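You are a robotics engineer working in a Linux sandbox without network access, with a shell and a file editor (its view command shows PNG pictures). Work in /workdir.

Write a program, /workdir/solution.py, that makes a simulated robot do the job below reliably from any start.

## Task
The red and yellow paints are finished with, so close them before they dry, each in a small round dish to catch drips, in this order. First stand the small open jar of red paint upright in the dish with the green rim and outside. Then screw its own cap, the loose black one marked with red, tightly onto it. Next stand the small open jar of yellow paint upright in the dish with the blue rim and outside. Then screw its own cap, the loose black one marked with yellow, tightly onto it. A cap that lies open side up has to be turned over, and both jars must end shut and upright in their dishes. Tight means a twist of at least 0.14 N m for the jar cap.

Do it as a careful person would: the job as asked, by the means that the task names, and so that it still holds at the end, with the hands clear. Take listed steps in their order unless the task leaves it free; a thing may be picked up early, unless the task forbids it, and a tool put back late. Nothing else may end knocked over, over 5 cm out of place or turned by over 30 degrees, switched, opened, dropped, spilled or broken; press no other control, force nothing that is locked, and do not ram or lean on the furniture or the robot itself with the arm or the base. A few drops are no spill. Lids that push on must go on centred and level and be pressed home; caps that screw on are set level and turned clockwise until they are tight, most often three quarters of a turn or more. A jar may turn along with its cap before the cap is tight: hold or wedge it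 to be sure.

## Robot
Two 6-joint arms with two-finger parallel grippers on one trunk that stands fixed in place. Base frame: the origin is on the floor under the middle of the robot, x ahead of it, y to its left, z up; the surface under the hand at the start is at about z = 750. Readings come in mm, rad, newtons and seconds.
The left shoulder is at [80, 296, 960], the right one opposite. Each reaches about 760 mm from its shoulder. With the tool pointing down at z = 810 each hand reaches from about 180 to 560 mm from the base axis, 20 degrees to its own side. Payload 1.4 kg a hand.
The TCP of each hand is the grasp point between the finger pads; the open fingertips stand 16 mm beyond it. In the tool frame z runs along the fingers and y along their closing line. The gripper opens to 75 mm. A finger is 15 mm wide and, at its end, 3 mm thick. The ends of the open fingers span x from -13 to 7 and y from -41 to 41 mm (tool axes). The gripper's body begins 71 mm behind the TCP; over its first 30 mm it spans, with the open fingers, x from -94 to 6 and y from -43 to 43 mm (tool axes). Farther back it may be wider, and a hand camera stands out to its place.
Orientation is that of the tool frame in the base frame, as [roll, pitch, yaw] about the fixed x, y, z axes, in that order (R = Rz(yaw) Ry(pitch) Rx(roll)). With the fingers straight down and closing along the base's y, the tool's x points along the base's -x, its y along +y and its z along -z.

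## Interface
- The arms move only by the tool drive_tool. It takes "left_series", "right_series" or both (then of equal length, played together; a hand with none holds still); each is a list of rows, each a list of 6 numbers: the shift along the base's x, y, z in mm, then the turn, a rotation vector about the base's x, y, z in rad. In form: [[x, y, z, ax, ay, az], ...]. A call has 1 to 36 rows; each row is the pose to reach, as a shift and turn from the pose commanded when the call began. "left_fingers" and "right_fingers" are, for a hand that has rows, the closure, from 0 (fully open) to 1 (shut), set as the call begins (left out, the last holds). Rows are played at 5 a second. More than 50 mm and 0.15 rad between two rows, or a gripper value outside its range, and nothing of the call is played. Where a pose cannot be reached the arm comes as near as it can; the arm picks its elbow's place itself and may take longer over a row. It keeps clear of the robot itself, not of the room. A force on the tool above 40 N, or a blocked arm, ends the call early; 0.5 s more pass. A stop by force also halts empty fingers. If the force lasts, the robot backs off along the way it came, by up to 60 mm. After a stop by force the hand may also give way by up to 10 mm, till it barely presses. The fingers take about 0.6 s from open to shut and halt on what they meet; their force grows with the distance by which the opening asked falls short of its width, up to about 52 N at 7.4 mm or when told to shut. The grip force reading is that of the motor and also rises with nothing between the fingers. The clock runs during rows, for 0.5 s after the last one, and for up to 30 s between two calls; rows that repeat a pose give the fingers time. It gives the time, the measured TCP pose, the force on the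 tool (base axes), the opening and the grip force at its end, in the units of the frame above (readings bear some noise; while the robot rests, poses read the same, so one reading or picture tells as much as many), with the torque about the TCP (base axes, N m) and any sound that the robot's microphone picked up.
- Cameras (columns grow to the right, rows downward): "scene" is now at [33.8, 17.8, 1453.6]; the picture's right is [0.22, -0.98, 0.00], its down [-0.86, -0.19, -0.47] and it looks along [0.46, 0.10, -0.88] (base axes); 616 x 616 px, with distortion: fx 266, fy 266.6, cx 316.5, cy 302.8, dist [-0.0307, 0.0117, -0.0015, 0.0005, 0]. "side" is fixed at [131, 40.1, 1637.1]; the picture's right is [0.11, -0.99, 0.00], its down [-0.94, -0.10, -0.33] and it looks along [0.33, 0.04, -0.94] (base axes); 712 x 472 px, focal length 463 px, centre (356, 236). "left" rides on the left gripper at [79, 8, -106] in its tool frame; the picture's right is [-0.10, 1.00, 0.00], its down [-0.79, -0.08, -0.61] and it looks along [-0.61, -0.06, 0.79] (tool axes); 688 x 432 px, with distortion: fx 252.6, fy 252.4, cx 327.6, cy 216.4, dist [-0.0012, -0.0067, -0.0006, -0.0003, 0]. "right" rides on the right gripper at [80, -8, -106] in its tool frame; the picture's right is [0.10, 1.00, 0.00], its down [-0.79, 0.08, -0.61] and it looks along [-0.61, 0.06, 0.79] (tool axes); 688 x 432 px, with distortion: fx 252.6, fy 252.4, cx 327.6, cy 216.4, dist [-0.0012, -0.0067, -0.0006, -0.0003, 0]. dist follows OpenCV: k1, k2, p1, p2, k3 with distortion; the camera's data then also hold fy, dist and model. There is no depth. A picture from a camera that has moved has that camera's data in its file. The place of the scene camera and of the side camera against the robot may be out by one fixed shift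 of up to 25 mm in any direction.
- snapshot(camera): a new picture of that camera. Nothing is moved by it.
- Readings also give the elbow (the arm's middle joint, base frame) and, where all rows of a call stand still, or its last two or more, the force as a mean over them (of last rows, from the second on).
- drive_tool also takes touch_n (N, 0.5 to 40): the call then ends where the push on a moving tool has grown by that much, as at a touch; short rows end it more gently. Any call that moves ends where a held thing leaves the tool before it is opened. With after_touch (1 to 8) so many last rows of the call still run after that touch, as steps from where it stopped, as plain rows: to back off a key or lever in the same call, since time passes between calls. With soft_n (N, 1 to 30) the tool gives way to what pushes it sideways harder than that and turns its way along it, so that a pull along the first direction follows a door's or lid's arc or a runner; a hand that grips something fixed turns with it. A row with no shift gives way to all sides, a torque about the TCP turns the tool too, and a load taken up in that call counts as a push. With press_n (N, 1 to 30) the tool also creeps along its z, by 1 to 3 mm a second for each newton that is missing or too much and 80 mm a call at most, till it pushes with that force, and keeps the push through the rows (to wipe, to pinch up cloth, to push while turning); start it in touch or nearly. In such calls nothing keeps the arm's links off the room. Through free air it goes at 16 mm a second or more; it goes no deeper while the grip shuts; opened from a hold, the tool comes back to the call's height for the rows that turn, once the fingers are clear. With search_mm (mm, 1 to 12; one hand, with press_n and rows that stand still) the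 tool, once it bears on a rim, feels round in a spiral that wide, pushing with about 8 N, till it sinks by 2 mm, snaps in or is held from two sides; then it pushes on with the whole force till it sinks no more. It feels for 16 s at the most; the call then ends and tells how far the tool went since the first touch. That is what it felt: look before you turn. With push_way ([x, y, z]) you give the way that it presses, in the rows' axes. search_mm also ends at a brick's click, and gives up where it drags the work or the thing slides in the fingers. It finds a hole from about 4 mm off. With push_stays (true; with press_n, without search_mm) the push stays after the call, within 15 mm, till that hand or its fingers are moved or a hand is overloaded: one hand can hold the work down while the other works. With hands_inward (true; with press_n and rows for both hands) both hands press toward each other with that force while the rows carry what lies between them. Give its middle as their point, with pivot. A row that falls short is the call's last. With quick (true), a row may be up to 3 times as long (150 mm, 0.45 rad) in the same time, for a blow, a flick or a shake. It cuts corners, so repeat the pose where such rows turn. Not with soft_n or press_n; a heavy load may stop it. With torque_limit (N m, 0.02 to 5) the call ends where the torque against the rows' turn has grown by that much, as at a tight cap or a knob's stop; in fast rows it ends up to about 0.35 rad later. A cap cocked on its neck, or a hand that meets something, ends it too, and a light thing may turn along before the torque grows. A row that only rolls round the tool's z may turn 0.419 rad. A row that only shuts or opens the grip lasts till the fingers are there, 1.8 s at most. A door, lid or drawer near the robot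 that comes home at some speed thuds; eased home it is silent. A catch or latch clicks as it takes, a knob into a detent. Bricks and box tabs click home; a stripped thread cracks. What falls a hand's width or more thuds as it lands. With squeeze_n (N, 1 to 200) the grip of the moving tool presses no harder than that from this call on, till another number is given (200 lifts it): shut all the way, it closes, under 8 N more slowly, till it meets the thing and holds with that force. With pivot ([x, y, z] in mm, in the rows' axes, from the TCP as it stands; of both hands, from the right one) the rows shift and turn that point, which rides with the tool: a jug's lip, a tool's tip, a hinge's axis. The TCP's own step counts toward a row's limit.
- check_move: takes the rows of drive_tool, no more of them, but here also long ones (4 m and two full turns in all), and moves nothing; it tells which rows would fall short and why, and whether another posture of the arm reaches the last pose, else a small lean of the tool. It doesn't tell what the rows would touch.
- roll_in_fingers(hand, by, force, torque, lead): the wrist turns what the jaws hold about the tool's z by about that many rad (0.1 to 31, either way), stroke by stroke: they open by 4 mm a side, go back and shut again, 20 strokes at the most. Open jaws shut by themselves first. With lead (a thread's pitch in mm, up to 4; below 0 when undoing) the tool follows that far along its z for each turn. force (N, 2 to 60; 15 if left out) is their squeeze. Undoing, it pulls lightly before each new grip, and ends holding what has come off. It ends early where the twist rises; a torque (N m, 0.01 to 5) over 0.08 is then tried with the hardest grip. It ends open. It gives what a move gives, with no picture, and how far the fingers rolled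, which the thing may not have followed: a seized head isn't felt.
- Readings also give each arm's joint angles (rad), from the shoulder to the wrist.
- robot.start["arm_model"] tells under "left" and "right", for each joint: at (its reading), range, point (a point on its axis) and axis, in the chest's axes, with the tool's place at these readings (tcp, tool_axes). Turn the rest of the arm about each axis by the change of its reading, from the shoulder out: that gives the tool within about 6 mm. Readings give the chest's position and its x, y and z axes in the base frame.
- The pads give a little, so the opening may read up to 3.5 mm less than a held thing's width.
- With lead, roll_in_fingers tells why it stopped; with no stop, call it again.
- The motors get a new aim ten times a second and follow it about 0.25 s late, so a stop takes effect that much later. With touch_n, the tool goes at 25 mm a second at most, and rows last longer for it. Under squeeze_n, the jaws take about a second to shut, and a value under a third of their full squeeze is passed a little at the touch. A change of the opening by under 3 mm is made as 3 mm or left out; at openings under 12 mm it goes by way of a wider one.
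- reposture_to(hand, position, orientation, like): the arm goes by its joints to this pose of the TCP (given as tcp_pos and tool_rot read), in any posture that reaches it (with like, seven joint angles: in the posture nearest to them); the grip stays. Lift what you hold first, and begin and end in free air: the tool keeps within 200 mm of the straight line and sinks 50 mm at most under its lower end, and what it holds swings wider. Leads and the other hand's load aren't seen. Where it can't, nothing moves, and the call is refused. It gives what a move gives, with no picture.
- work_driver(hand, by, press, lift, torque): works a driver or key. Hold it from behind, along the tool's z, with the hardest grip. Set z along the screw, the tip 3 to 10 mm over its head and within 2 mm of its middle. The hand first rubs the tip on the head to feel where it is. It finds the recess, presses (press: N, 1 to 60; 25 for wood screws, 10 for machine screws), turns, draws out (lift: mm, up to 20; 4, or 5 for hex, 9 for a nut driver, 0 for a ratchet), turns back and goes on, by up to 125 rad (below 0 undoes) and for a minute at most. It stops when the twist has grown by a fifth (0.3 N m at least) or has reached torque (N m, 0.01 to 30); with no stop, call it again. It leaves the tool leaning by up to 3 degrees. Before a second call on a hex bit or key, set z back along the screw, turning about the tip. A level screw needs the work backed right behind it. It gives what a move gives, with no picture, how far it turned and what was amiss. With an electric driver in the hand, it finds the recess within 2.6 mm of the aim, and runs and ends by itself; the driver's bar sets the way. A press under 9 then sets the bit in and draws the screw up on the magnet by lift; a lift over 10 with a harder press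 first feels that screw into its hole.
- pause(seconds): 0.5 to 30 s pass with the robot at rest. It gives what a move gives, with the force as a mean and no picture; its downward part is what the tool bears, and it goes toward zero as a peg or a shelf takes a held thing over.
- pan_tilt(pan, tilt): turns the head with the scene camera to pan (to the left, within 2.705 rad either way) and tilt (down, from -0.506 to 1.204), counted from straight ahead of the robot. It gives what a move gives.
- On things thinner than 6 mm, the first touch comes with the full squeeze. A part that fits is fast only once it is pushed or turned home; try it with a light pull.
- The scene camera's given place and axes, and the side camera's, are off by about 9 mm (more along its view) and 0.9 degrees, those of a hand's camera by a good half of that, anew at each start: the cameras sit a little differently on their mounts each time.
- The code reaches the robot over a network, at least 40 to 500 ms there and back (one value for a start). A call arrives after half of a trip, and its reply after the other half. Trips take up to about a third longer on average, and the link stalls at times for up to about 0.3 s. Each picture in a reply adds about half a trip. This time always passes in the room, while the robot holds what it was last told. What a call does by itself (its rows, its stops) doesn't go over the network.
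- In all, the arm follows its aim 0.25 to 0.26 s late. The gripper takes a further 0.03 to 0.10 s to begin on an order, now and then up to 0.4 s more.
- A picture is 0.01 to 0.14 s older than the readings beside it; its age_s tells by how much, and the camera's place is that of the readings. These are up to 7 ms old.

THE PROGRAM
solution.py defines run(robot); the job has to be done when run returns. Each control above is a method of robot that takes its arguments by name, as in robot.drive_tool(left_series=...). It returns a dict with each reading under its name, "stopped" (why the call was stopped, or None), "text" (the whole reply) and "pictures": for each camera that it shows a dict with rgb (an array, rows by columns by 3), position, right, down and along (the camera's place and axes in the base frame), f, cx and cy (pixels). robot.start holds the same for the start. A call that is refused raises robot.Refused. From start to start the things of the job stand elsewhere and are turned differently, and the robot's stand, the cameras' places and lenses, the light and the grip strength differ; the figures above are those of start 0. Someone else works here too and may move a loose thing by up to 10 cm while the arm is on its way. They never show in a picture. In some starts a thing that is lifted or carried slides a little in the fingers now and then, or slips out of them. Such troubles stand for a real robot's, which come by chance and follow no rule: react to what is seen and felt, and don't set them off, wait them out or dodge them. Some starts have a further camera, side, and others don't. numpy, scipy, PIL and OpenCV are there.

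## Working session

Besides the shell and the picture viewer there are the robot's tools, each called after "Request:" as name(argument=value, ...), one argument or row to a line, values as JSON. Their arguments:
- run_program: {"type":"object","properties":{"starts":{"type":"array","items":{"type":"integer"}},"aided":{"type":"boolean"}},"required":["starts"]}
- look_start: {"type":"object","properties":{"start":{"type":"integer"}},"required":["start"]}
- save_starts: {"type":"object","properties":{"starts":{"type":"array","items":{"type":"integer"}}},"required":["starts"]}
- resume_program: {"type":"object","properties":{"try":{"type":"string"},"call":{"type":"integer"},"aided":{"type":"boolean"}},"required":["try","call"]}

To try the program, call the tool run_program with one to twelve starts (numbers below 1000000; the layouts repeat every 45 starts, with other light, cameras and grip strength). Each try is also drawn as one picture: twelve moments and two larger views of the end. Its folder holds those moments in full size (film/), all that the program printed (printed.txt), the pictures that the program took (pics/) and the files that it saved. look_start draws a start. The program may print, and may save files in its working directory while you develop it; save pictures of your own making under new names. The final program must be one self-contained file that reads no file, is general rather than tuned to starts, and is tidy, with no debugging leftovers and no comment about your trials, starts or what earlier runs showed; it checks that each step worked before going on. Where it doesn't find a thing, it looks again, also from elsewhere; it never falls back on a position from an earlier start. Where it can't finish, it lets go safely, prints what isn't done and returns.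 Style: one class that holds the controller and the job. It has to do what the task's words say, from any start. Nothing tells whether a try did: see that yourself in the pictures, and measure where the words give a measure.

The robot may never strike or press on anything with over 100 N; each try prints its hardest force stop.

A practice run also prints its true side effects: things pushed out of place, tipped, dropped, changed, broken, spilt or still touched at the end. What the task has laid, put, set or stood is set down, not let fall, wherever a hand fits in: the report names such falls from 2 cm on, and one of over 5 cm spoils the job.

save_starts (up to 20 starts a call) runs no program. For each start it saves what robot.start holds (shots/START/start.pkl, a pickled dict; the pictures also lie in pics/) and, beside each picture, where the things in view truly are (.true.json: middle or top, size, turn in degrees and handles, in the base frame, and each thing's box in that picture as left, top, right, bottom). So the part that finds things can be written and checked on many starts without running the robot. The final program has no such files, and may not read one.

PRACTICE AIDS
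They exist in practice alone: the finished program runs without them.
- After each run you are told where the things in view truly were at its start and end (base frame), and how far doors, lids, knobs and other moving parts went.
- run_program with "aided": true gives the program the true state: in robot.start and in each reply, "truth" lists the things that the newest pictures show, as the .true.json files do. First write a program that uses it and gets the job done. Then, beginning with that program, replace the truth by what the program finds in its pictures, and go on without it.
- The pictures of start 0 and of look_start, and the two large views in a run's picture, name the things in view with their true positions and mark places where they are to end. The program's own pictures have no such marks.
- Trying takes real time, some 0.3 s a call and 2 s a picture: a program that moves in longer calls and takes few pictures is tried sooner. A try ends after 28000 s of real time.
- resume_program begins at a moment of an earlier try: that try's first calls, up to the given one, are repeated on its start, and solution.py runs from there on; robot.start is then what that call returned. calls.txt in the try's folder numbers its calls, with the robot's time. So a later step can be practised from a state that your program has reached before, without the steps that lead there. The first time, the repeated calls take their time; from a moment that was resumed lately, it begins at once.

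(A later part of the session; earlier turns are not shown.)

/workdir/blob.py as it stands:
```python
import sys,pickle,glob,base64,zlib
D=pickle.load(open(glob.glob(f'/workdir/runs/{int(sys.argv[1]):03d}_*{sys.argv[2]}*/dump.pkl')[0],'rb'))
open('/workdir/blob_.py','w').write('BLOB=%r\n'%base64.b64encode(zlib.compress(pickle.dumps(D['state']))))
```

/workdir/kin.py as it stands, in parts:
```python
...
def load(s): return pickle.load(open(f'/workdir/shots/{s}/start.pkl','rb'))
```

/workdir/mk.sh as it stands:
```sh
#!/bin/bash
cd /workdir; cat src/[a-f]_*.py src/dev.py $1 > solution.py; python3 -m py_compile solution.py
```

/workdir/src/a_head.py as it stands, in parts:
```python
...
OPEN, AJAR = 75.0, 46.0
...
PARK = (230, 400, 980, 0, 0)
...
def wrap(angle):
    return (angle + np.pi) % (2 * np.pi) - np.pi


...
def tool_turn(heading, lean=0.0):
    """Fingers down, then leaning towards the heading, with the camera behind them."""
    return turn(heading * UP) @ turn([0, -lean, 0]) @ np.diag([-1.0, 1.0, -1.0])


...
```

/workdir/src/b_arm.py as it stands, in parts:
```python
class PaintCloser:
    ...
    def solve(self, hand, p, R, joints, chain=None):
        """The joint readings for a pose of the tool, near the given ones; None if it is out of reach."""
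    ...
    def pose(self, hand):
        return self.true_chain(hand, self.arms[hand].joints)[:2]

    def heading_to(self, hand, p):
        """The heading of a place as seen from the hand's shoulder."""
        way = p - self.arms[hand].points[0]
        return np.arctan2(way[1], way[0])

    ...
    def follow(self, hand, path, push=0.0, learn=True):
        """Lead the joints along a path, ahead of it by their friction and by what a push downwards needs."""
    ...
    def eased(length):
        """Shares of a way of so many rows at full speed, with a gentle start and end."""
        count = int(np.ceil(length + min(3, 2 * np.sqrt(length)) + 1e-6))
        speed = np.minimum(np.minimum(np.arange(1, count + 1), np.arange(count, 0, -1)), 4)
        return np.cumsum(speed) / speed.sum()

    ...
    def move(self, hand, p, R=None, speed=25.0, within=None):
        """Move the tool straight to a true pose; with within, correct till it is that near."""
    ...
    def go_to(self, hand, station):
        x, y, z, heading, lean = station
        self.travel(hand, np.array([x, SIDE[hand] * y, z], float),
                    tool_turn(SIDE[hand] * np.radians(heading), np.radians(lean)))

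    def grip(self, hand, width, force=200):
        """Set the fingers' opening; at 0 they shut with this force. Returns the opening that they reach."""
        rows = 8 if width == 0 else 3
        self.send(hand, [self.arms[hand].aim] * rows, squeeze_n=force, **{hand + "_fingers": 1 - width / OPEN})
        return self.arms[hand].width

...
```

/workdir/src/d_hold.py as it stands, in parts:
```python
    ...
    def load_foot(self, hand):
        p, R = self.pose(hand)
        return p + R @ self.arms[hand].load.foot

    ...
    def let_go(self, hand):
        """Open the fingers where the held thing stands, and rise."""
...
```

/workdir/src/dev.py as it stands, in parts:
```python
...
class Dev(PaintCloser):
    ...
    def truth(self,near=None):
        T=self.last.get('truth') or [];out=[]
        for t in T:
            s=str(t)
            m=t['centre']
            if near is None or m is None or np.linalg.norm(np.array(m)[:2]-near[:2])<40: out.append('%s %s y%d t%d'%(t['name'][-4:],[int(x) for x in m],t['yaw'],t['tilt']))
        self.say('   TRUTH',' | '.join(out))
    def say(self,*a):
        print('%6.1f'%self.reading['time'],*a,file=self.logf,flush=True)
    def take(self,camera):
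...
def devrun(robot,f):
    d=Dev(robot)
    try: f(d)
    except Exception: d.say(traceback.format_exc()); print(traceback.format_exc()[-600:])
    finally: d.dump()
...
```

Request:
resume_program(
  try="011_start0",
  call=95,
  aided=true,
)

```text
start 0: the program ran to its end; ended at 271 s after 38 calls; force stops 0; side effects: jar red/cap is still touched; picture: runs/013_start0/film.png
truly, at the start (base frame, mm): 
truly, at the end (base frame, mm): paint jar middle [318.0, 184.0, 776.0], turned -56.0 degrees; mixing dish middle [322.0, 179.0, 765.0], turned 91.0 degrees; paint jar middle [653.0, -14.0, 768.0], turned -90.0 degrees; mixing dish middle [295.0, -136.0, 765.0], turned 180.0 degrees; jar cap middle [318.0, 184.0, 793.0], turned 128.0 degrees; crayon middle [580.0, 207.0, 754.0], turned 2.0 degrees; crayon middle [586.0, 183.0, 754.0], turned -2.0 degrees; crayon middle [580.0, 255.0, 754.0], turned 3.0 degrees; crayon middle [586.0, 231.0, 754.0], turned -4.0 degrees; number block middle [549.0, 330.0, 767.0], turned -93.0 degrees; number block middle [545.0, 392.0, 767.0], turned -78.0 degrees; jar cap middle [613.0, 94.0, 756.0], turned 30.0 degrees; letter block middle [610.0, 336.0, 767.0], turned -86.0 degrees; jar cap middle [660.0, 106.0, 756.0], turned -40.0 degrees; number block middle [549.0, 454.0, 767.0], turned -95.0 degrees; jar cap middle [569.0, -76.0, 783.0], turned -55.0 degrees
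```

```bash
cd /workdir && cut -c1-200 runs/013*/dev.txt | tail -n +9
```

```text
 234.3   look 2 left spots 16 13 d [ 0.34 -0.98 -0.41] [-0.03 -0.1  -0.15]
 234.3 refind [('jar', 'red')] -> [330.77 179.92 758.  ] cpu 0.0
 239.3   look 3 left spots 13 10 d [ 0.69 -0.71  0.22] [-0.04 -0.03 -0.02]
 239.3 refind [('jar', 'red')] -> [330.77 178.61 758.  ] cpu 0.0
 244.7 above foot [-0.11 -0.47 39.26] head 74.2 tilt [0.04 0.14] F [3.1, -0.4, -2.1] T [0.02, -0.03, -0.02] lag [  1. -12.   6.  -3.  -7.  -1.] 31.0
 244.7    TRUTH  jar [322, 183, 776] y-42 t0 | dish [322, 179, 765] y91 t0 |  cap [324, 184, 803] y-72 t0
 246.7 down foot [-2.27 -0.1  32.6 ] head 74.3 tilt [0.68 0.29] F [-0.9, 0.4, 2.0] T [0.0, 0.02, -0.04] lag [ 3.  4.  5. -5. -1.  1.] 31.0
 246.7    TRUTH  jar [322, 183, 776] y-42 t0 | dish [322, 179, 765] y91 t0 |  cap [322, 183, 796] y-72 t0
 248.3 press foot [-3.74  0.82 29.75] head 74.2 tilt [0.42 0.13] F [1.1, 0.0, 3.6] T [0.14, -0.07, 0.04] lag [  3. -15.   5.  -4.  -5.   1.] 31.0
 248.3    TRUTH  jar [320, 184, 776] y-42 t0 | dish [322, 179, 765] y91 t0 |  cap [320, 184, 794] y-72 t0
 249.9 press foot [-3.69  0.92 29.68] head 74.2 tilt [0.29 0.15] F [3.0, -1.4, 5.5] T [0.15, -0.06, 0.04] lag [  3. -14.  14. -15.  -5.   1.] 31.0
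 249.9    TRUTH  jar [320, 184, 776] y-42 t0 | dish [322, 179, 765] y91 t0 |  cap [320, 184, 794] y-72 t0
 252.6 turn foot [-4.49  1.71 29.42] head 52.2 tilt [0.85 0.22] F [-1.7, 1.8, 8.6] T [0.12, -0.23, 0.06] lag [ 6.  2.  2. -6. -1. -9.] 31.0
 252.6    TRUTH  jar [320, 184, 776] y-45 t0 | dish [322, 179, 765] y91 t0 |  cap [320, 184, 794] y-94 t1
 255.7 turn foot [-4.35  2.29 29.1 ] head 29.1 tilt [ 0.63 -0.13] F [-2.0, 2.1, 9.4] T [-0.04, -0.18, 0.05] lag [ 5.  4. -0. -3.  3. -7.] 31.0
 255.7    TRUTH  jar [319, 184, 776] y-48 t0 | dish [322, 179, 765] y91 t0 |  cap [319, 184, 793] y-117 t0
 258.6 turn foot [-4.55  2.47 29.07] head 6.3 tilt [ 0.61 -0.39] F [0.2, 0.5, 8.7] T [-0.01, -0.15, 0.05] lag [  4.   4.  -0. -12.   1. -11.] 31.0
 258.6    TRUTH  jar [319, 184, 776] y-49 t0 | dish [322, 179, 765] y91 t0 |  cap [319, 184, 793] y-139 t0
 261.6 turn foot [-4.3   2.52 28.85] head -16.8 tilt [ 0.29 -0.19] F [2.1, 0.3, 5.8] T [0.01, -0.09, 0.04] lag [  5. -12.   4.  -3.  -7.  -6.] 31.0
 261.6    TRUTH  jar [319, 184, 776] y-50 t0 | dish [322, 179, 765] y91 t0 |  cap [318, 184, 793] y-163 t0
 264.8 turn foot [-4.25  2.32 29.01] head -39.5 tilt [ 0.19 -0.14] F [0.6, 0.0, 5.1] T [0.01, -0.03, 0.03] lag [  5. -11.   4.  -3.  -5.  -9.] 31.0
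 264.8    TRUTH  jar [318, 184, 776] y-53 t0 | dish [322, 179, 765] y91 t0 |  cap [318, 184, 793] y175 t0
 267.8 turn foot [-4.02  2.08 28.7 ] head -62.5 tilt [ 0.26 -0.16] F [3.2, -1.5, 5.4] T [0.03, -0.09, 0.06] lag [  6. -14.   8.  -5.  -3.  -7.] 31.0
 267.8    TRUTH  jar [318, 184, 776] y-54 t0 | dish [322, 179, 765] y91 t0 |  cap [318, 184, 793] y152 t0
 270.8 turn foot [-4.46  1.93 28.23] head -85.7 tilt [-0.14 -0.44] F [1.4, -0.1, 5.4] T [0.0, 0.0, 0.06] lag [ -0. -12.   3.   0.  -1.  -9.] 31.0
 270.8    TRUTH  jar [318, 184, 776] y-56 t0 | dish [322, 179, 765] y91 t0 |  cap [318, 184, 793] y128 t0
```

```bash
cd /workdir && python3 blob.py 13 start0 && tail -n 1 runs/013*/calls.txt && cat > t5.py <<'E'
def run(robot):
    def f(d):
        cap,jar=('cap','red'),('jar','red');h='left';A=d.arms[h]
        foot=d.things[jar];rad=d.heading_to(h,foot)
        def st(tag):
            r=d.reading;p,R=d.pose(h)
            d.say(tag,'foot',d.load_foot(h)-foot,'head %.1f'%np.degrees(wrap(np.arctan2(-R[1,0],-R[0,0])-rad)),'tilt',np.degrees((R@A.load.axis)[:2]),'F',r[h+'_contact_force'],'T',r[h+'_ft_torque'],'lag',((A.aim-A.strain-A.joints)*1000).round(),A.width)
        def tr(): d.take(h);d.truth(foot)
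        def arc(c,a,b,speed=25,**k):
            q=A.joints;path=[]
            for s in d.eased(abs(b-a)*300/speed):
                R=tool_turn(rad+a+s*(b-a));q=d.solve(h,c-R@A.load.foot,R,q);path.append(q)
            d.follow(h,path,**k)
        hd=-1.5
        for F in(15,25,32):
            c=d.load_foot(h)
            d.follow(h,[A.joints]*2,learn=False);d.grip(h,AJAR)
            arc(c,hd,0);arc(c,0,1.3);d.move(h,c-tool_turn(rad+1.3)@A.load.foot,tool_turn(rad+1.3),within=1);st('back');d.grip(h,0);st('shut');tr()
            c=d.load_foot(h);hd=1.3
            for k in range(4):
                arc(c,hd,hd-0.7,push=F,learn=False);hd-=0.7;st('turn %d'%F);tr()
        d.follow(h,[A.joints]*2,learn=False);d.let_go(h);d.go_to(h,PARK)
    devrun(robot,f)
E
./mk.sh "blob_.py t5.py"
```

```text
133 270.9 s snapshot
```

Request:
resume_program(
  try="013_start0",
  call=133,
  aided=true,
)

```text
start 0: the program ran to its end; ended at 377 s after 54 calls; force stops 0; side effects: dish was pushed out of place; picture: runs/014_start0/film.png
truly, at the start (base frame, mm): 
truly, at the end (base frame, mm): paint jar middle [303.0, 194.0, 776.0], turned 1.0 degrees; mixing dish middle [305.0, 181.0, 765.0], turned 42.0 degrees; paint jar middle [653.0, -14.0, 768.0], turned -90.0 degrees; mixing dish middle [295.0, -136.0, 765.0], turned 180.0 degrees; jar cap middle [303.0, 194.0, 791.0], turned 7.0 degrees; number block middle [545.0, 392.0, 767.0], turned -78.0 degrees; number block middle [549.0, 454.0, 767.0], turned -95.0 degrees; number block middle [549.0, 330.0, 767.0], turned -93.0 degrees; fine brush middle [601.0, -335.0, 759.0], turned 0.0 degrees; thick brush middle [601.0, -357.0, 761.0], turned 0.0 degrees; round brush middle [601.0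, -313.0, 760.0], turned 0.0 degrees
```

```bash
cd /workdir && cut -c1-200 runs/014*/dev.txt
```

```text
 273.6 grip ['left', 46.0] -> 45.9 cpu 0.0
 284.5 back foot [-5.39  2.13 27.88] head 74.7 tilt [-0.15  0.08] F [0.1, -0.1, 1.2] T [0.0, -0.03, -0.03] lag [-0. 11.  0.  4.  1.  0.] 45.9
 286.9 grip ['left'] -> 30.7 cpu 0.0
 286.9 shut foot [-6.39  2.48 27.11] head 74.7 tilt [0.14 0.07] F [-0.4, 0.1, 1.3] T [0.02, -0.06, -0.01] lag [ 1.  8. -0.  3.  2.  1.] 30.7
 286.9    TRUTH  jar [317, 184, 776] y-56 t0 | dish [322, 179, 765] y91 t0 |  cap [317, 184, 793] y128 t0
 290.3 turn 15 foot [-5.98  3.23 26.34] head 35.2 tilt [0.78 0.04] F [-1.3, 1.5, 13.6] T [0.0, -0.34, 0.09] lag [  5.  -2.   6.  -7.  -1. -12.] 30.7
 290.3    TRUTH  jar [317, 184, 776] y-57 t0 | dish [322, 179, 765] y91 t0 |  cap [317, 184, 792] y89 t1
 293.7 turn 15 foot [-5.76  2.93 26.13] head -4.9 tilt [0.9  0.04] F [2.0, -0.2, 14.4] T [-0.04, -0.31, 0.02] lag [  7.  -5.   9.  -8.   4. -11.] 30.7
 293.7    TRUTH  jar [316, 184, 776] y-58 t0 | dish [322, 179, 765] y91 t0 |  cap [316, 185, 792] y49 t0
 297.2 turn 15 foot [-6.35  2.59 25.67] head -45.3 tilt [ 0.49 -0.14] F [2.5, -1.1, 10.0] T [-0.06, -0.14, 0.05] lag [  3. -20.  12.  -4.   8. -10.] 30.7
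 297.2    TRUTH  jar [316, 185, 776] y-60 t0 | dish [322, 179, 765] y91 t0 |  cap [316, 185, 792] y9 t0
 300.6 turn 15 foot [-7.08  2.88 25.28] head -85.5 tilt [ 0.46 -0.1 ] F [3.5, -1.5, 12.3] T [-0.08, -0.11, 0.04] lag [  3. -19.   9.  -2.  10.  -8.] 30.7
 300.6    TRUTH  jar [315, 185, 776] y-62 t0 | dish [322, 179, 765] y91 t0 |  cap [315, 185, 791] y-32 t0
 303.4 grip ['left', 46.0] -> 45.6 cpu 0.0
 316.3 back foot [-7.56  3.02 24.66] head 74.7 tilt [0.33 0.21] F [-0.5, 0.7, -2.0] T [0.03, 0.01, 0.01] lag [  3. -16.  -0.  -4.  -2.   7.] 45.6
 318.7 grip ['left'] -> 31.3 cpu 0.0
 318.7 shut foot [-6.46  2.75 25.42] head 74.8 tilt [0.03 0.3 ] F [2.1, -1.3, 0.2] T [0.0, 0.06, -0.05] lag [  3. -12.  -1.  -1.  -2.   5.] 31.3
 318.7    TRUTH  jar [317, 185, 777] y-62 t0 | dish [322, 179, 765] y91 t0 |  cap [317, 185, 792] y-32 t0
 322.3 turn 25 foot [-9.42  6.97 23.72] head 36.0 tilt [ 1.4  -0.31] F [0.9, 0.9, 21.6] T [0.08, -0.4, 0.1] lag [ 13.  -2.  -2. -14.  -2. -20.] 31.3
 322.3    TRUTH  jar [314, 187, 776] y-88 t1 | dish [322, 179, 765] y91 t0 |  cap [314, 187, 791] y-70 t1
 325.7 turn 25 foot [-9.87  8.4  23.58] head -4.6 tilt [ 1.66 -0.99] F [2.7, 1.3, 21.4] T [-0.04, -0.49, 0.07] lag [ 12.  -8.   3. -22.  -6. -12.] 31.3
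 325.7    TRUTH  jar [314, 189, 776] y-127 t1 | dish [322, 179, 765] y90 t0 |  cap [314, 189, 791] y-111 t1
 329.1 turn 25 foot [-10.62   7.32  23.86] head -45.1 tilt [ 0.82 -0.93] F [1.1, 2.0, 20.0] T [-0.12, -0.32, 0.15] lag [  4. -16.  -3.  -9.  -8. -13.] 31.3
 329.1    TRUTH  jar [312, 189, 776] y-168 t0 | dish [322, 179, 765] y90 t0 |  cap [312, 189, 791] y-151 t0
 332.5 turn 25 foot [-10.79   7.34  23.58] head -85.0 tilt [ 0.64 -0.66] F [1.8, -1.1, 19.7] T [-0.04, -0.32, 0.05] lag [  5. -13.  -6.  -6.  -4. -14.] 31.3
 332.5    TRUTH  jar [312, 189, 776] y152 t0 | dish [321, 179, 765] y89 t0 |  cap [312, 189, 791] y169 t0
 335.5 grip ['left', 46.0] -> 46.2 cpu 0.0
 348.4 back foot [-11.79   7.46  23.16] head 74.8 tilt [0.23 0.12] F [1.1, 0.9, -1.9] T [-0.02, -0.02, 0.0] lag [  1. -13.   6.  -4.  -4.   3.] 46.2
 350.9 grip ['left'] -> 31.3 cpu 0.0
 350.9 shut foot [-10.91   7.29  23.71] head 74.9 tilt [-0.04  0.33] F [2.3, 0.4, -0.2] T [0.02, 0.0, 0.01] lag [  2. -10.   4.   1.  -2.   3.] 31.3
 350.9    TRUTH  jar [312, 189, 776] y151 t1 | dish [321, 179, 765] y89 t0 |  cap [312, 189, 792] y168 t1
 354.4 turn 32 foot [-16.16   8.67  20.99] head 36.3 tilt [ 1.87 -0.06] F [1.5, 0.3, 26.5] T [0.19, -0.48, 0.14] lag [  7.  -9.  -3. -15.   4. -30.] 31.3
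 354.4    TRUTH  jar [309, 188, 776] y123 t1 | dish [320, 179, 765] y86 t0 |  cap [310, 188, 791] y130 t1
 357.9 turn 32 foot [-18.1    8.06  21.52] head -4.2 tilt [ 2.51 -0.28] F [1.3, 0.0, 26.2] T [0.06, -0.51, 0.1] lag [  4. -14.   6. -29.  17. -27.] 31.3
 357.9    TRUTH  jar [306, 187, 776] y82 t1 | dish [317, 178, 765] y76 t0 |  cap [307, 187, 791] y89 t2
 361.2 turn 32 foot [-22.59  11.07  21.25] head -44.3 tilt [ 2.61 -0.68] F [1.5, -1.8, 25.9] T [-0.09, -0.59, 0.07] lag [  3. -21.  -0. -30.  17. -27.] 31.3
 361.2    TRUTH  jar [302, 191, 776] y42 t1 | dish [309, 180, 765] y53 t0 |  cap [302, 191, 791] y49 t2
 364.6 turn 32 foot [-24.15  15.42  19.65] head -84.5 tilt [ 2.35 -1.5 ] F [-0.3, -1.6, 26.4] T [-0.09, -0.6, 0.09] lag [  1. -19. -10. -27.   5. -27.] 31.3
 364.6    TRUTH  jar [302, 194, 776] y2 t1 | dish [305, 181, 765] y42 t0 |  cap [302, 194, 791] y9 t1
 368.6 grip ['left', 46.0] -> 46.2 cpu 0.0
 371.1 let_go ['left'] -> None cpu 0.0
```

```bash
cd /workdir; ls; wc -l src/*; cat src/a_head.py
```

```text
__pycache__
ba.py
ba0.pkl
ba10.pkl
base.py
blob.py
blob_.py
e1.py
e2.py
e3.py
e4.py
fitk.py
ho.py
kin.py
mk.sh
mont.py
off1.py
ortho.py
pics
py
rect.py
runs
shots
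solution.py
spots.py
src
start0
t1.py
t2.py
t3.py
t4.py
t5.py
tips.py
v
vd.py
  333 src/a_head.py
  219 src/b_arm.py
  289 src/c_see.py
  178 src/d_hold.py
   63 src/dev.py
 1082 total
"""Stand the red and the yellow paint jar in their dishes and screw their caps on.

Lengths are in mm, angles in rad unless a name says degrees, all in the base frame.
The arms' readings are corrected with the paint spots on the table, which the
hand cameras map at the start and use as landmarks from then on.
"""
from types import SimpleNamespace

import cv2
import numpy as np
from scipy import ndimage
from scipy.optimize import least_squares
from scipy.spatial.transform import Rotation

PAINTS = (("red", "green"), ("yellow", "blue"))     # paint and the colour of its dish
SIDE = {"left": 1.0, "right": -1.0}
JOINTS = [0, 1, 3, 4, 5, 6]
UP = np.array([0.0, 0.0, 1.0])

TABLE = 750.0
JAR_R, JAR_H, NECK_R, MOUTH_R, SHOULDER_H = 16.0, 36.0, 14.2, 12.0, 26.0
CAP_R, CAP_H, LABEL_R = 15.7, 11.7, 12.5
DISH_R, DISH_H, DISH_FLOOR = 42.0, 30.0, 8.0

SIZES = {"jar": (JAR_R, JAR_H + 3), "cap": (CAP_R, CAP_H), "dish": (DISH_R, DISH_H)}
TIP_HEIGHT = {"jar": 11.0, "cap": 2.0}              # of the fingertips over the foot of what they hold

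OPEN, AJAR = 75.0, 46.0
HOVER = 70.0
GRIP = np.array([0.0, 0.0, 9.0])                    # a held thing's axis runs through this point of the tool
FINGER_MARK = np.array([6.6, 38.5, 8.3])            # where an open finger looks 10 px wide
PLAY = np.array([3.0, 14.0, 7.0, 5.0, 4.0, 4.0]) * 1e-3      # lag of each joint by friction
STIFFNESS = np.array([80.0, 80.0, 80.0, 40.0, 15.0, 15.0])    # N m a rad
STEP = np.array([1.2, 1.5, 2.0, 2.5, 2.5, 6.0]) * 1e-3        # least joint move worth asking for

# x, y (towards the hand's own side), z, heading and lean in degrees
SURVEY = ((330, 200, 950, 0, 0), (400, 160, 890, 45, 0), (380, 120, 900, -70, 0),
          (450, 70, 900, -60, 30), (560, 40, 890, -5, 40), (540, 130, 900, -20, 25))
PARK = (230, 400, 980, 0, 0)
POSTURES = {"down": (0.4, 0.8, 1.6, 0.4, 1.57, 0.0), "give": (0.2, 1.1, 1.2, 1.0, 0.55, 1.4),
            "take": (0.45, 1.0, 1.75, -0.9, 0.7, 1.35)}


class Setback(Exception):
    """A step did not work out; it may be tried again."""


# ---------------------------------------------------------------- geometry

def turn(vector):
    return Rotation.from_rotvec(vector).as_matrix()


def turn_between(to, start):
    return Rotation.from_matrix(to @ start.T).as_rotvec()


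def unit(v):
    return v / np.linalg.norm(v, axis=-1, keepdims=True)


def wrap(angle):
    return (angle + np.pi) % (2 * np.pi) - np.pi


def ramp(x, zero, one):
    return np.clip((x - zero) / (one - zero), 0, 1)


def tool_turn(heading, lean=0.0):
    """Fingers down, then leaning towards the heading, with the camera behind them."""
    return turn(heading * UP) @ turn([0, -lean, 0]) @ np.diag([-1.0, 1.0, -1.0])


def grip_pose(foot, heading, lean, tip_height):
    """The tool's pose for holding an upright thing that stands on this foot."""
    R = tool_turn(heading, lean)
    return foot + (tip_height + 7 * (np.sin(lean) + np.cos(lean))) * UP - R @ GRIP, R


def ring(radius, height, first=0, last=345, count=24):
    a = np.radians(np.linspace(first, last, count))
    return np.c_[radius * np.cos(a), radius * np.sin(a), np.full(count, float(height))]


def finger_points(width):
    """Points on the outside of both fingers, in the tool frame."""
    points = []
    for z, back, thick in ((16, -8, 2), (8, -16, 3.5), (0, -24, 5), (-8, -32, 7), (-16, -40, 9),
                           (-28, -56, 15), (-42, -86, 26)):
        points += [[x, side * (width / 2 + t), z] for x in np.linspace(7, back, 4)
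                   for t in (0, thick) for side in (1, -1)]
    return np.array(points)


def hand_points(width, camera):
    """Points on the outside of the whole hand, in the tool frame."""
    half = max(45, width / 2 + 28)
    body = [[x, y, z] for x in (7, -44, -94) for y in (-half, 0, half) for z in (-50, -75)]
    stalk = [[x, camera[1], -110] for x in (0, 20, 40, 60)]
    lens = [84, camera[1], -110] + 16 * np.r_[np.eye(3), -np.eye(3)]
    wrist = [ring(r, z, 0, 315, 8) + [-44, 0, 0] for r, z in ((30, -130), (45, -180), (45, -250))]
    return np.vstack([finger_points(width), body, stalk, lens, *wrist])


def clearance(points, posts):
    """The distance from each point to the nearest of some upright posts (x, y, radius, top)."""
    beside = np.linalg.norm(points[:, None, :2] - posts[:, :2], axis=2) - posts[:, 2]
    return np.maximum(beside, points[:, None, 2] - posts[:, 3]).min(1, initial=np.inf)


# ---------------------------------------------------------------- pictures

def make_view(camera, picture):
    axes = np.array([picture["right"], picture["down"], picture["along"]]).T
    matrix = np.array([[picture["f"], 0, picture["cx"]],
                       [0, picture.get("fy", picture["f"]), picture["cy"]], [0, 0, 1.0]])
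    rgb = picture["rgb"].astype(np.float32)
    return SimpleNamespace(camera=camera, rgb=cv2.GaussianBlur(rgb, (0, 0), 0.6), matrix=matrix,
                           dist=np.array(picture.get("dist", np.zeros(5)), float),
                           p=np.array(picture["position"], float),
                           R=Rotation.from_matrix(axes).as_matrix(),
                           free=np.ones(rgb.shape[:2], np.float32), maps=None, joints=None)


def project(view, points):
    c = (points - view.p) @ view.R
    depth = np.maximum(c[..., 2], 1e-3)
    x, y = c[..., 0] / depth, c[..., 1] / depth
    k1, k2, p1, p2, k3 = view.dist
    r2 = np.minimum(x * x + y * y, 3.5)
    gain = 1 + r2 * (k1 + r2 * (k2 + r2 * k3))
    x, y = (x * gain + 2 * p1 * x * y + p2 * (r2 + 2 * x * x),
            y * gain + 2 * p2 * x * y + p1 * (r2 + 2 * y * y))
    m = view.matrix
    return np.stack([m[0, 2] + m[0, 0] * x, m[1, 2] + m[1, 1] * y], -1)


def sample(image, pixels):
    """The image at pixels of shape (rows, columns, 2); zero outside of it."""
    pixels = np.clip(pixels, -9, 9999).astype(np.float32)
    return cv2.remap(image, pixels[..., 0], pixels[..., 1], cv2.INTER_LINEAR)


def table_grid(step, xs=(150, 850), ys=(-480, 480)):
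    x, y = np.meshgrid(np.arange(*xs, step), np.arange(*ys, step), indexing="ij")
    return np.dstack([x, y, np.full(x.shape, TABLE)])


def log_colour(rgb):
    """Red over green, green over blue and brightness, as logarithms."""
    log = np.log(rgb + 8)
    return np.stack([log[..., 0] - log[..., 1], log[..., 1] - log[..., 2], log.mean(-1)], -1)


def colour_maps(view):
    """How much each pixel looks like each colour, judged against the table's wood."""
    if view.maps is not None:
        return view.maps
    colour = log_colour(view.rgb)
    pixels = project(view, table_grid(8.0))
    top = sample(colour, pixels)[sample(view.free, pixels) > 0.99]
    top = top[top[:, 2] > 4.3]
    wood = np.array([0.17, 0.25, 5.1])
    if len(top) > 50:
        warmth = top[:, 0] + top[:, 1]
        wood = np.median(top[warmth >= np.percentile(warmth, 45)], axis=0)
    a, b, light = np.moveaxis(colour - (wood - [0.17, 0.26, 0]).astype(np.float32), -1, 0)
    hue, strength = np.arctan2(b, a), np.hypot(a, b)

    def tint(middle, half, least):
        return ramp(np.abs(wrap(hue - middle)), half + 0.12, half) * ramp(strength, least, 1.5 * least)

    dark = ramp(light, -0.55, -1.05)
    off_wood = np.hypot(a - 0.55 * np.clip(0.55 * a + 0.84 * b, 0, 0.4),
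                        b - 0.84 * np.clip(0.55 * a + 0.84 * b, 0, 0.4))
    maps = {"red": tint(0.03, 0.3, 0.35), "yellow": tint(1.42, 0.22, 0.38),
            "green": tint(2.6, 0.6, 0.1), "blue": tint(-2.1, 0.7, 0.06),
            "dark": dark, "black": dark * ramp(strength, 0.6, 0.4),
            "pale": ramp(strength, 0.26, 0.16) * (1 - dark),
            "wood": tint(0.98, 0.25, 0.15) * ramp(strength, 0.6, 0.5) * ramp(light, -0.8, -0.5),
            "thing": np.maximum(dark, ramp(off_wood, 0.08, 0.18))}
    view.maps = {name: m.astype(np.float32) for name, m in maps.items()}
    return view.maps


def find_spots(view):
    """The paint spots in a view: their rays in the camera's axes, and their hues."""
    grid = table_grid(1.0, (120, 900), (-520, 520))
    pixels, way = project(view, grid), grid - view.p
    depth, drop = way @ view.R[:, 2], view.p[2] - TABLE
    usable = ((sample(view.free, pixels) > 0.99) & (depth > 10)
              & (depth ** 2 < 6 * view.matrix[0, 0] * drop) & (np.linalg.norm(way, axis=2) < 4.5 * drop))
    usable = cv2.erode(usable.astype(np.uint8), np.ones((25, 25)), borderValue=0) > 0
    colour = cv2.GaussianBlur(log_colour(sample(view.rgb, pixels)) * np.float32([1, 0.6, 0.25]), (0, 0), 1.5)
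    ground = cv2.medianBlur(cv2.medianBlur(colour[::3, ::3].copy(), 5)[::2, ::2].copy(), 5)
    ground = cv2.warpAffine(cv2.GaussianBlur(ground, (0, 0), 0.6), np.float32([[6, 0, 0], [0, 6, 0]]),
                            colour.shape[1::-1], borderMode=cv2.BORDER_REPLICATE)
    odd = colour - ground
    size, chroma = np.linalg.norm(odd, axis=2), np.linalg.norm(odd[..., :2], axis=2)
    peaks = ((chroma == cv2.dilate(chroma, np.ones((9, 9)))) & (chroma > 0.03) & (chroma < 0.45)
             & usable & (ground[..., 2] > 1.0))
    across = np.mgrid[-12:13, -12:13]
    places, hues = [], []
    for i, j in zip(*np.nonzero(peaks)):
        patch, peak = np.s_[i - 12:i + 13, j - 12:j + 13], chroma[i, j]
        share = odd[patch][..., :2] @ odd[i, j, :2] / peak ** 2
        labels = ndimage.label(share > 0.5)[0]
        spot = labels == labels[12, 12]
        if np.hypot(*across)[spot].max() > 11.5 or spot.sum() < 8:
            continue
        around = ndimage.binary_dilation(spot, iterations=7) & ~ndimage.binary_dilation(spot, iterations=4)
        if (np.percentile(size[patch][around], 85) > min(0.035, 0.55 * peak)
                or size[patch][spot].max() > 2 * peak + 0.02):
            continue
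        weight = np.minimum(share - 0.5, 0.3) * spot
        places.append(grid[i, j] + [*((across * weight).sum((1, 2)) / weight.sum()), 0])
        hues.append(np.arctan2(odd[i, j, 1], odd[i, j, 0]))
    return unit(np.reshape(places, (-1, 3)) - view.p) @ view.R, np.array(hues)


def finger_mark(grey, guess):
    """The pixel in the middle of a dark fingertip where it is 10 px wide, or None."""
    u, v = np.round(guess).astype(int)
    patch = grey[v - 30:v + 35, u - 32:u + 33]
    labels = ndimage.label(patch < 0.5 * (np.percentile(patch, 3) + np.median(patch[:20])))[0]
    if not labels[-1].any():
        return None
    finger = labels == np.bincount(labels[-1][labels[-1] > 0]).argmax()
    slope, cuts = np.gradient(patch, axis=1), []
    for row, line in enumerate(finger):
        columns = np.nonzero(line)[0]
        if 6 <= len(columns) <= 15 and columns[0] > 3 and columns[-1] < len(line) - 4:
            edges = []
            for first, sign in ((columns[0] - 2, -1), (columns[-1] - 1, 1)):
                k = first + np.argmax(sign * slope[row, first:first + 4])
                a, b, c = sign * slope[row, k - 1:k + 2]
                edges.append(k + 0.5 * (a - c) / min(a - 2 * b + c, -1e-6))
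            cuts.append([row, edges[1] - edges[0], np.mean(edges)])
    if len(cuts) < 6:
        return None
    rows, widths, middles = np.array(cuts).T
    taper = np.polyfit(rows, widths, 1)
    if not 0.5 < taper[0] < 1.2 or np.std(widths - np.polyval(taper, rows)) > 0.5:
        return None
    row = (10 - taper[1]) / taper[0]
    return np.array([np.polyval(np.polyfit(rows, middles, 1), row) + u - 32, row + v - 30])


def probe(view, name, feet, points):
    """Mean of a colour map at points about each foot, whose x axis faces the camera.

    It is nan where most of the points are hidden or out of the picture.
    """
    ahead = unit((view.p - feet) * [1, 1, 0] + [1e-6, 0, 0])
    axes = np.stack([ahead, np.cross(UP, ahead), np.broadcast_to(UP, ahead.shape)], 1)
    pixels = project(view, feet[:, None] + points @ axes)
    free = sample(view.free, pixels)
    mean = (sample(colour_maps(view)[name], pixels) * free).sum(1) / np.maximum(free.sum(1), 1e-6)
    return np.where(free.mean(1) > 0.6, mean, np.nan)


def likeness(view, kind, colour, feet):
    """From 0 to 1: how much the view looks as if such a thing stood on each foot."""
    def share(name, *rings):
        return probe(view, name, feet, np.vstack(rings))

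    if kind == "jar":
        rim = share(colour, ring(13, JAR_H), ring(10.5, JAR_H, 90, 270, 9), ring(14, JAR_H - 4, -60, 60, 7))
        beyond = share(colour, ring(18, JAR_H, 90, 270, 13))
        return rim * (1 - 0.8 * beyond) * (1 - share("black", ring(15, JAR_H - 9, -60, 60, 9)))
    if kind == "cap":
        wall = share("dark", ring(14.5, CAP_H), *(ring(CAP_R, h, -60, 60, 9) for h in (3, 7)))
        beyond = share("dark", ring(19.5, CAP_H, 90, 270, 13), ring(21, 0, -70, 70, 9))
        top = share(colour, ring(3, CAP_H, 0, 300, 6), ring(7, CAP_H, 0, 330, 12), ring(10, CAP_H))
        black = share("black", ring(CAP_R, 6, -60, 60, 9))
        return wall * (1 - 0.8 * beyond) * ramp(top, 0.03, 0.3) * ramp(black, 0.1, 0.5)
    inside = share("pale", ring(37, DISH_H), ring(31, DISH_H))
    return inside * (1 - share("pale", ring(46, DISH_H, 70, 290, 20), ring(47, 4, -60, 60, 9)))


def joint_likeness(views, kind, colour, feet):
    """The likeness over all the views that show each foot."""
    scores = np.array([likeness(view, kind, colour, feet) for view in views])
    return np.nansum(scores, axis=0) / np.maximum(np.isfinite(scores).sum(0), 1)


def circle_edges(view, centre, axis, arcs):
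    """Points and tangents of arcs (radius, height, first, last) about an axis; 0 degrees faces the camera."""
    side = unit(np.cross(axis, view.p - centre))
    axes = np.array([np.cross(side, axis), side, axis])
    points = np.vstack([ring(r, h, a, b, int((b - a) / 6) + 1) for r, h, a, b in arcs])
    return points @ axes, np.cross(UP, points) @ axes


def fit_edges(view, centre, points, tangents, ways, reach, darker=None):
    """Slide a contour about a centre along the given ways till it lies on the picture's edges.

    darker is +1 or -1 for each point if its inner or outer side is known to be the darker.
    Returns the centre and the share of the contour that lies on an edge.
    """
    pixels = project(view, centre + points)
    along = unit(project(view, centre + points + 0.01 * tangents) - pixels)
    normals = np.c_[along[:, 1], -along[:, 0]]
    outward = project(view, centre + 1.05 * points) - pixels
    normals *= np.where((normals * outward).sum(1) < 0, -0.9, 0.9)[:, None]
    free = sample(view.free, pixels[None])[0]
    ways = np.array(ways, float)
    for span in (reach, reach / 4, reach / 16):
        steps = np.stack(np.meshgrid(*[np.linspace(-span, span, 13)] * len(ways)), -1).reshape(-1, len(ways))
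        centres = centre + steps @ ways
        pixels = project(view, centres[:, None] + points)
        change = sample(view.rgb, pixels + normals) - sample(view.rgb, pixels - normals)
        edge = np.linalg.norm(change, axis=2) if darker is None else np.maximum(change.sum(2) * darker, 0) / 1.7
        scores = (np.sqrt(edge + 4) * free).sum(1)
        centre = centres[scores.argmax()]
    return centre, ((edge[scores.argmax()] > 15) * free).sum() / len(free)


def sharpen(view, kind, foot):
    """The exact foot of a thing that stands near the given one."""
    level = np.eye(3)[:2]
    if kind == "jar":
        arcs = [(MOUTH_R, 0, 0, 354), (NECK_R, 0, 90, 270)]
        top = foot + JAR_H * UP
        return fit_edges(view, top, *circle_edges(view, top, UP, arcs), level, 3)[0] - JAR_H * UP
    if kind == "cap":
        arcs = [(CAP_R, CAP_H / 2, 85, 275), (CAP_R, -CAP_H / 2, -85, 85)]
        middle = foot + CAP_H / 2 * UP
        return fit_edges(view, middle, *circle_edges(view, middle, UP, arcs), level, 3, 1)[0] - CAP_H / 2 * UP
    top = foot + DISH_H * UP
    arcs = [(DISH_R - 1.5, 0, 0, 354), (DISH_R, 0, 90, 270)]
    return fit_edges(view, top, *circle_edges(view, top, UP, arcs), level, 4)[0] - DISH_H * UP
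```

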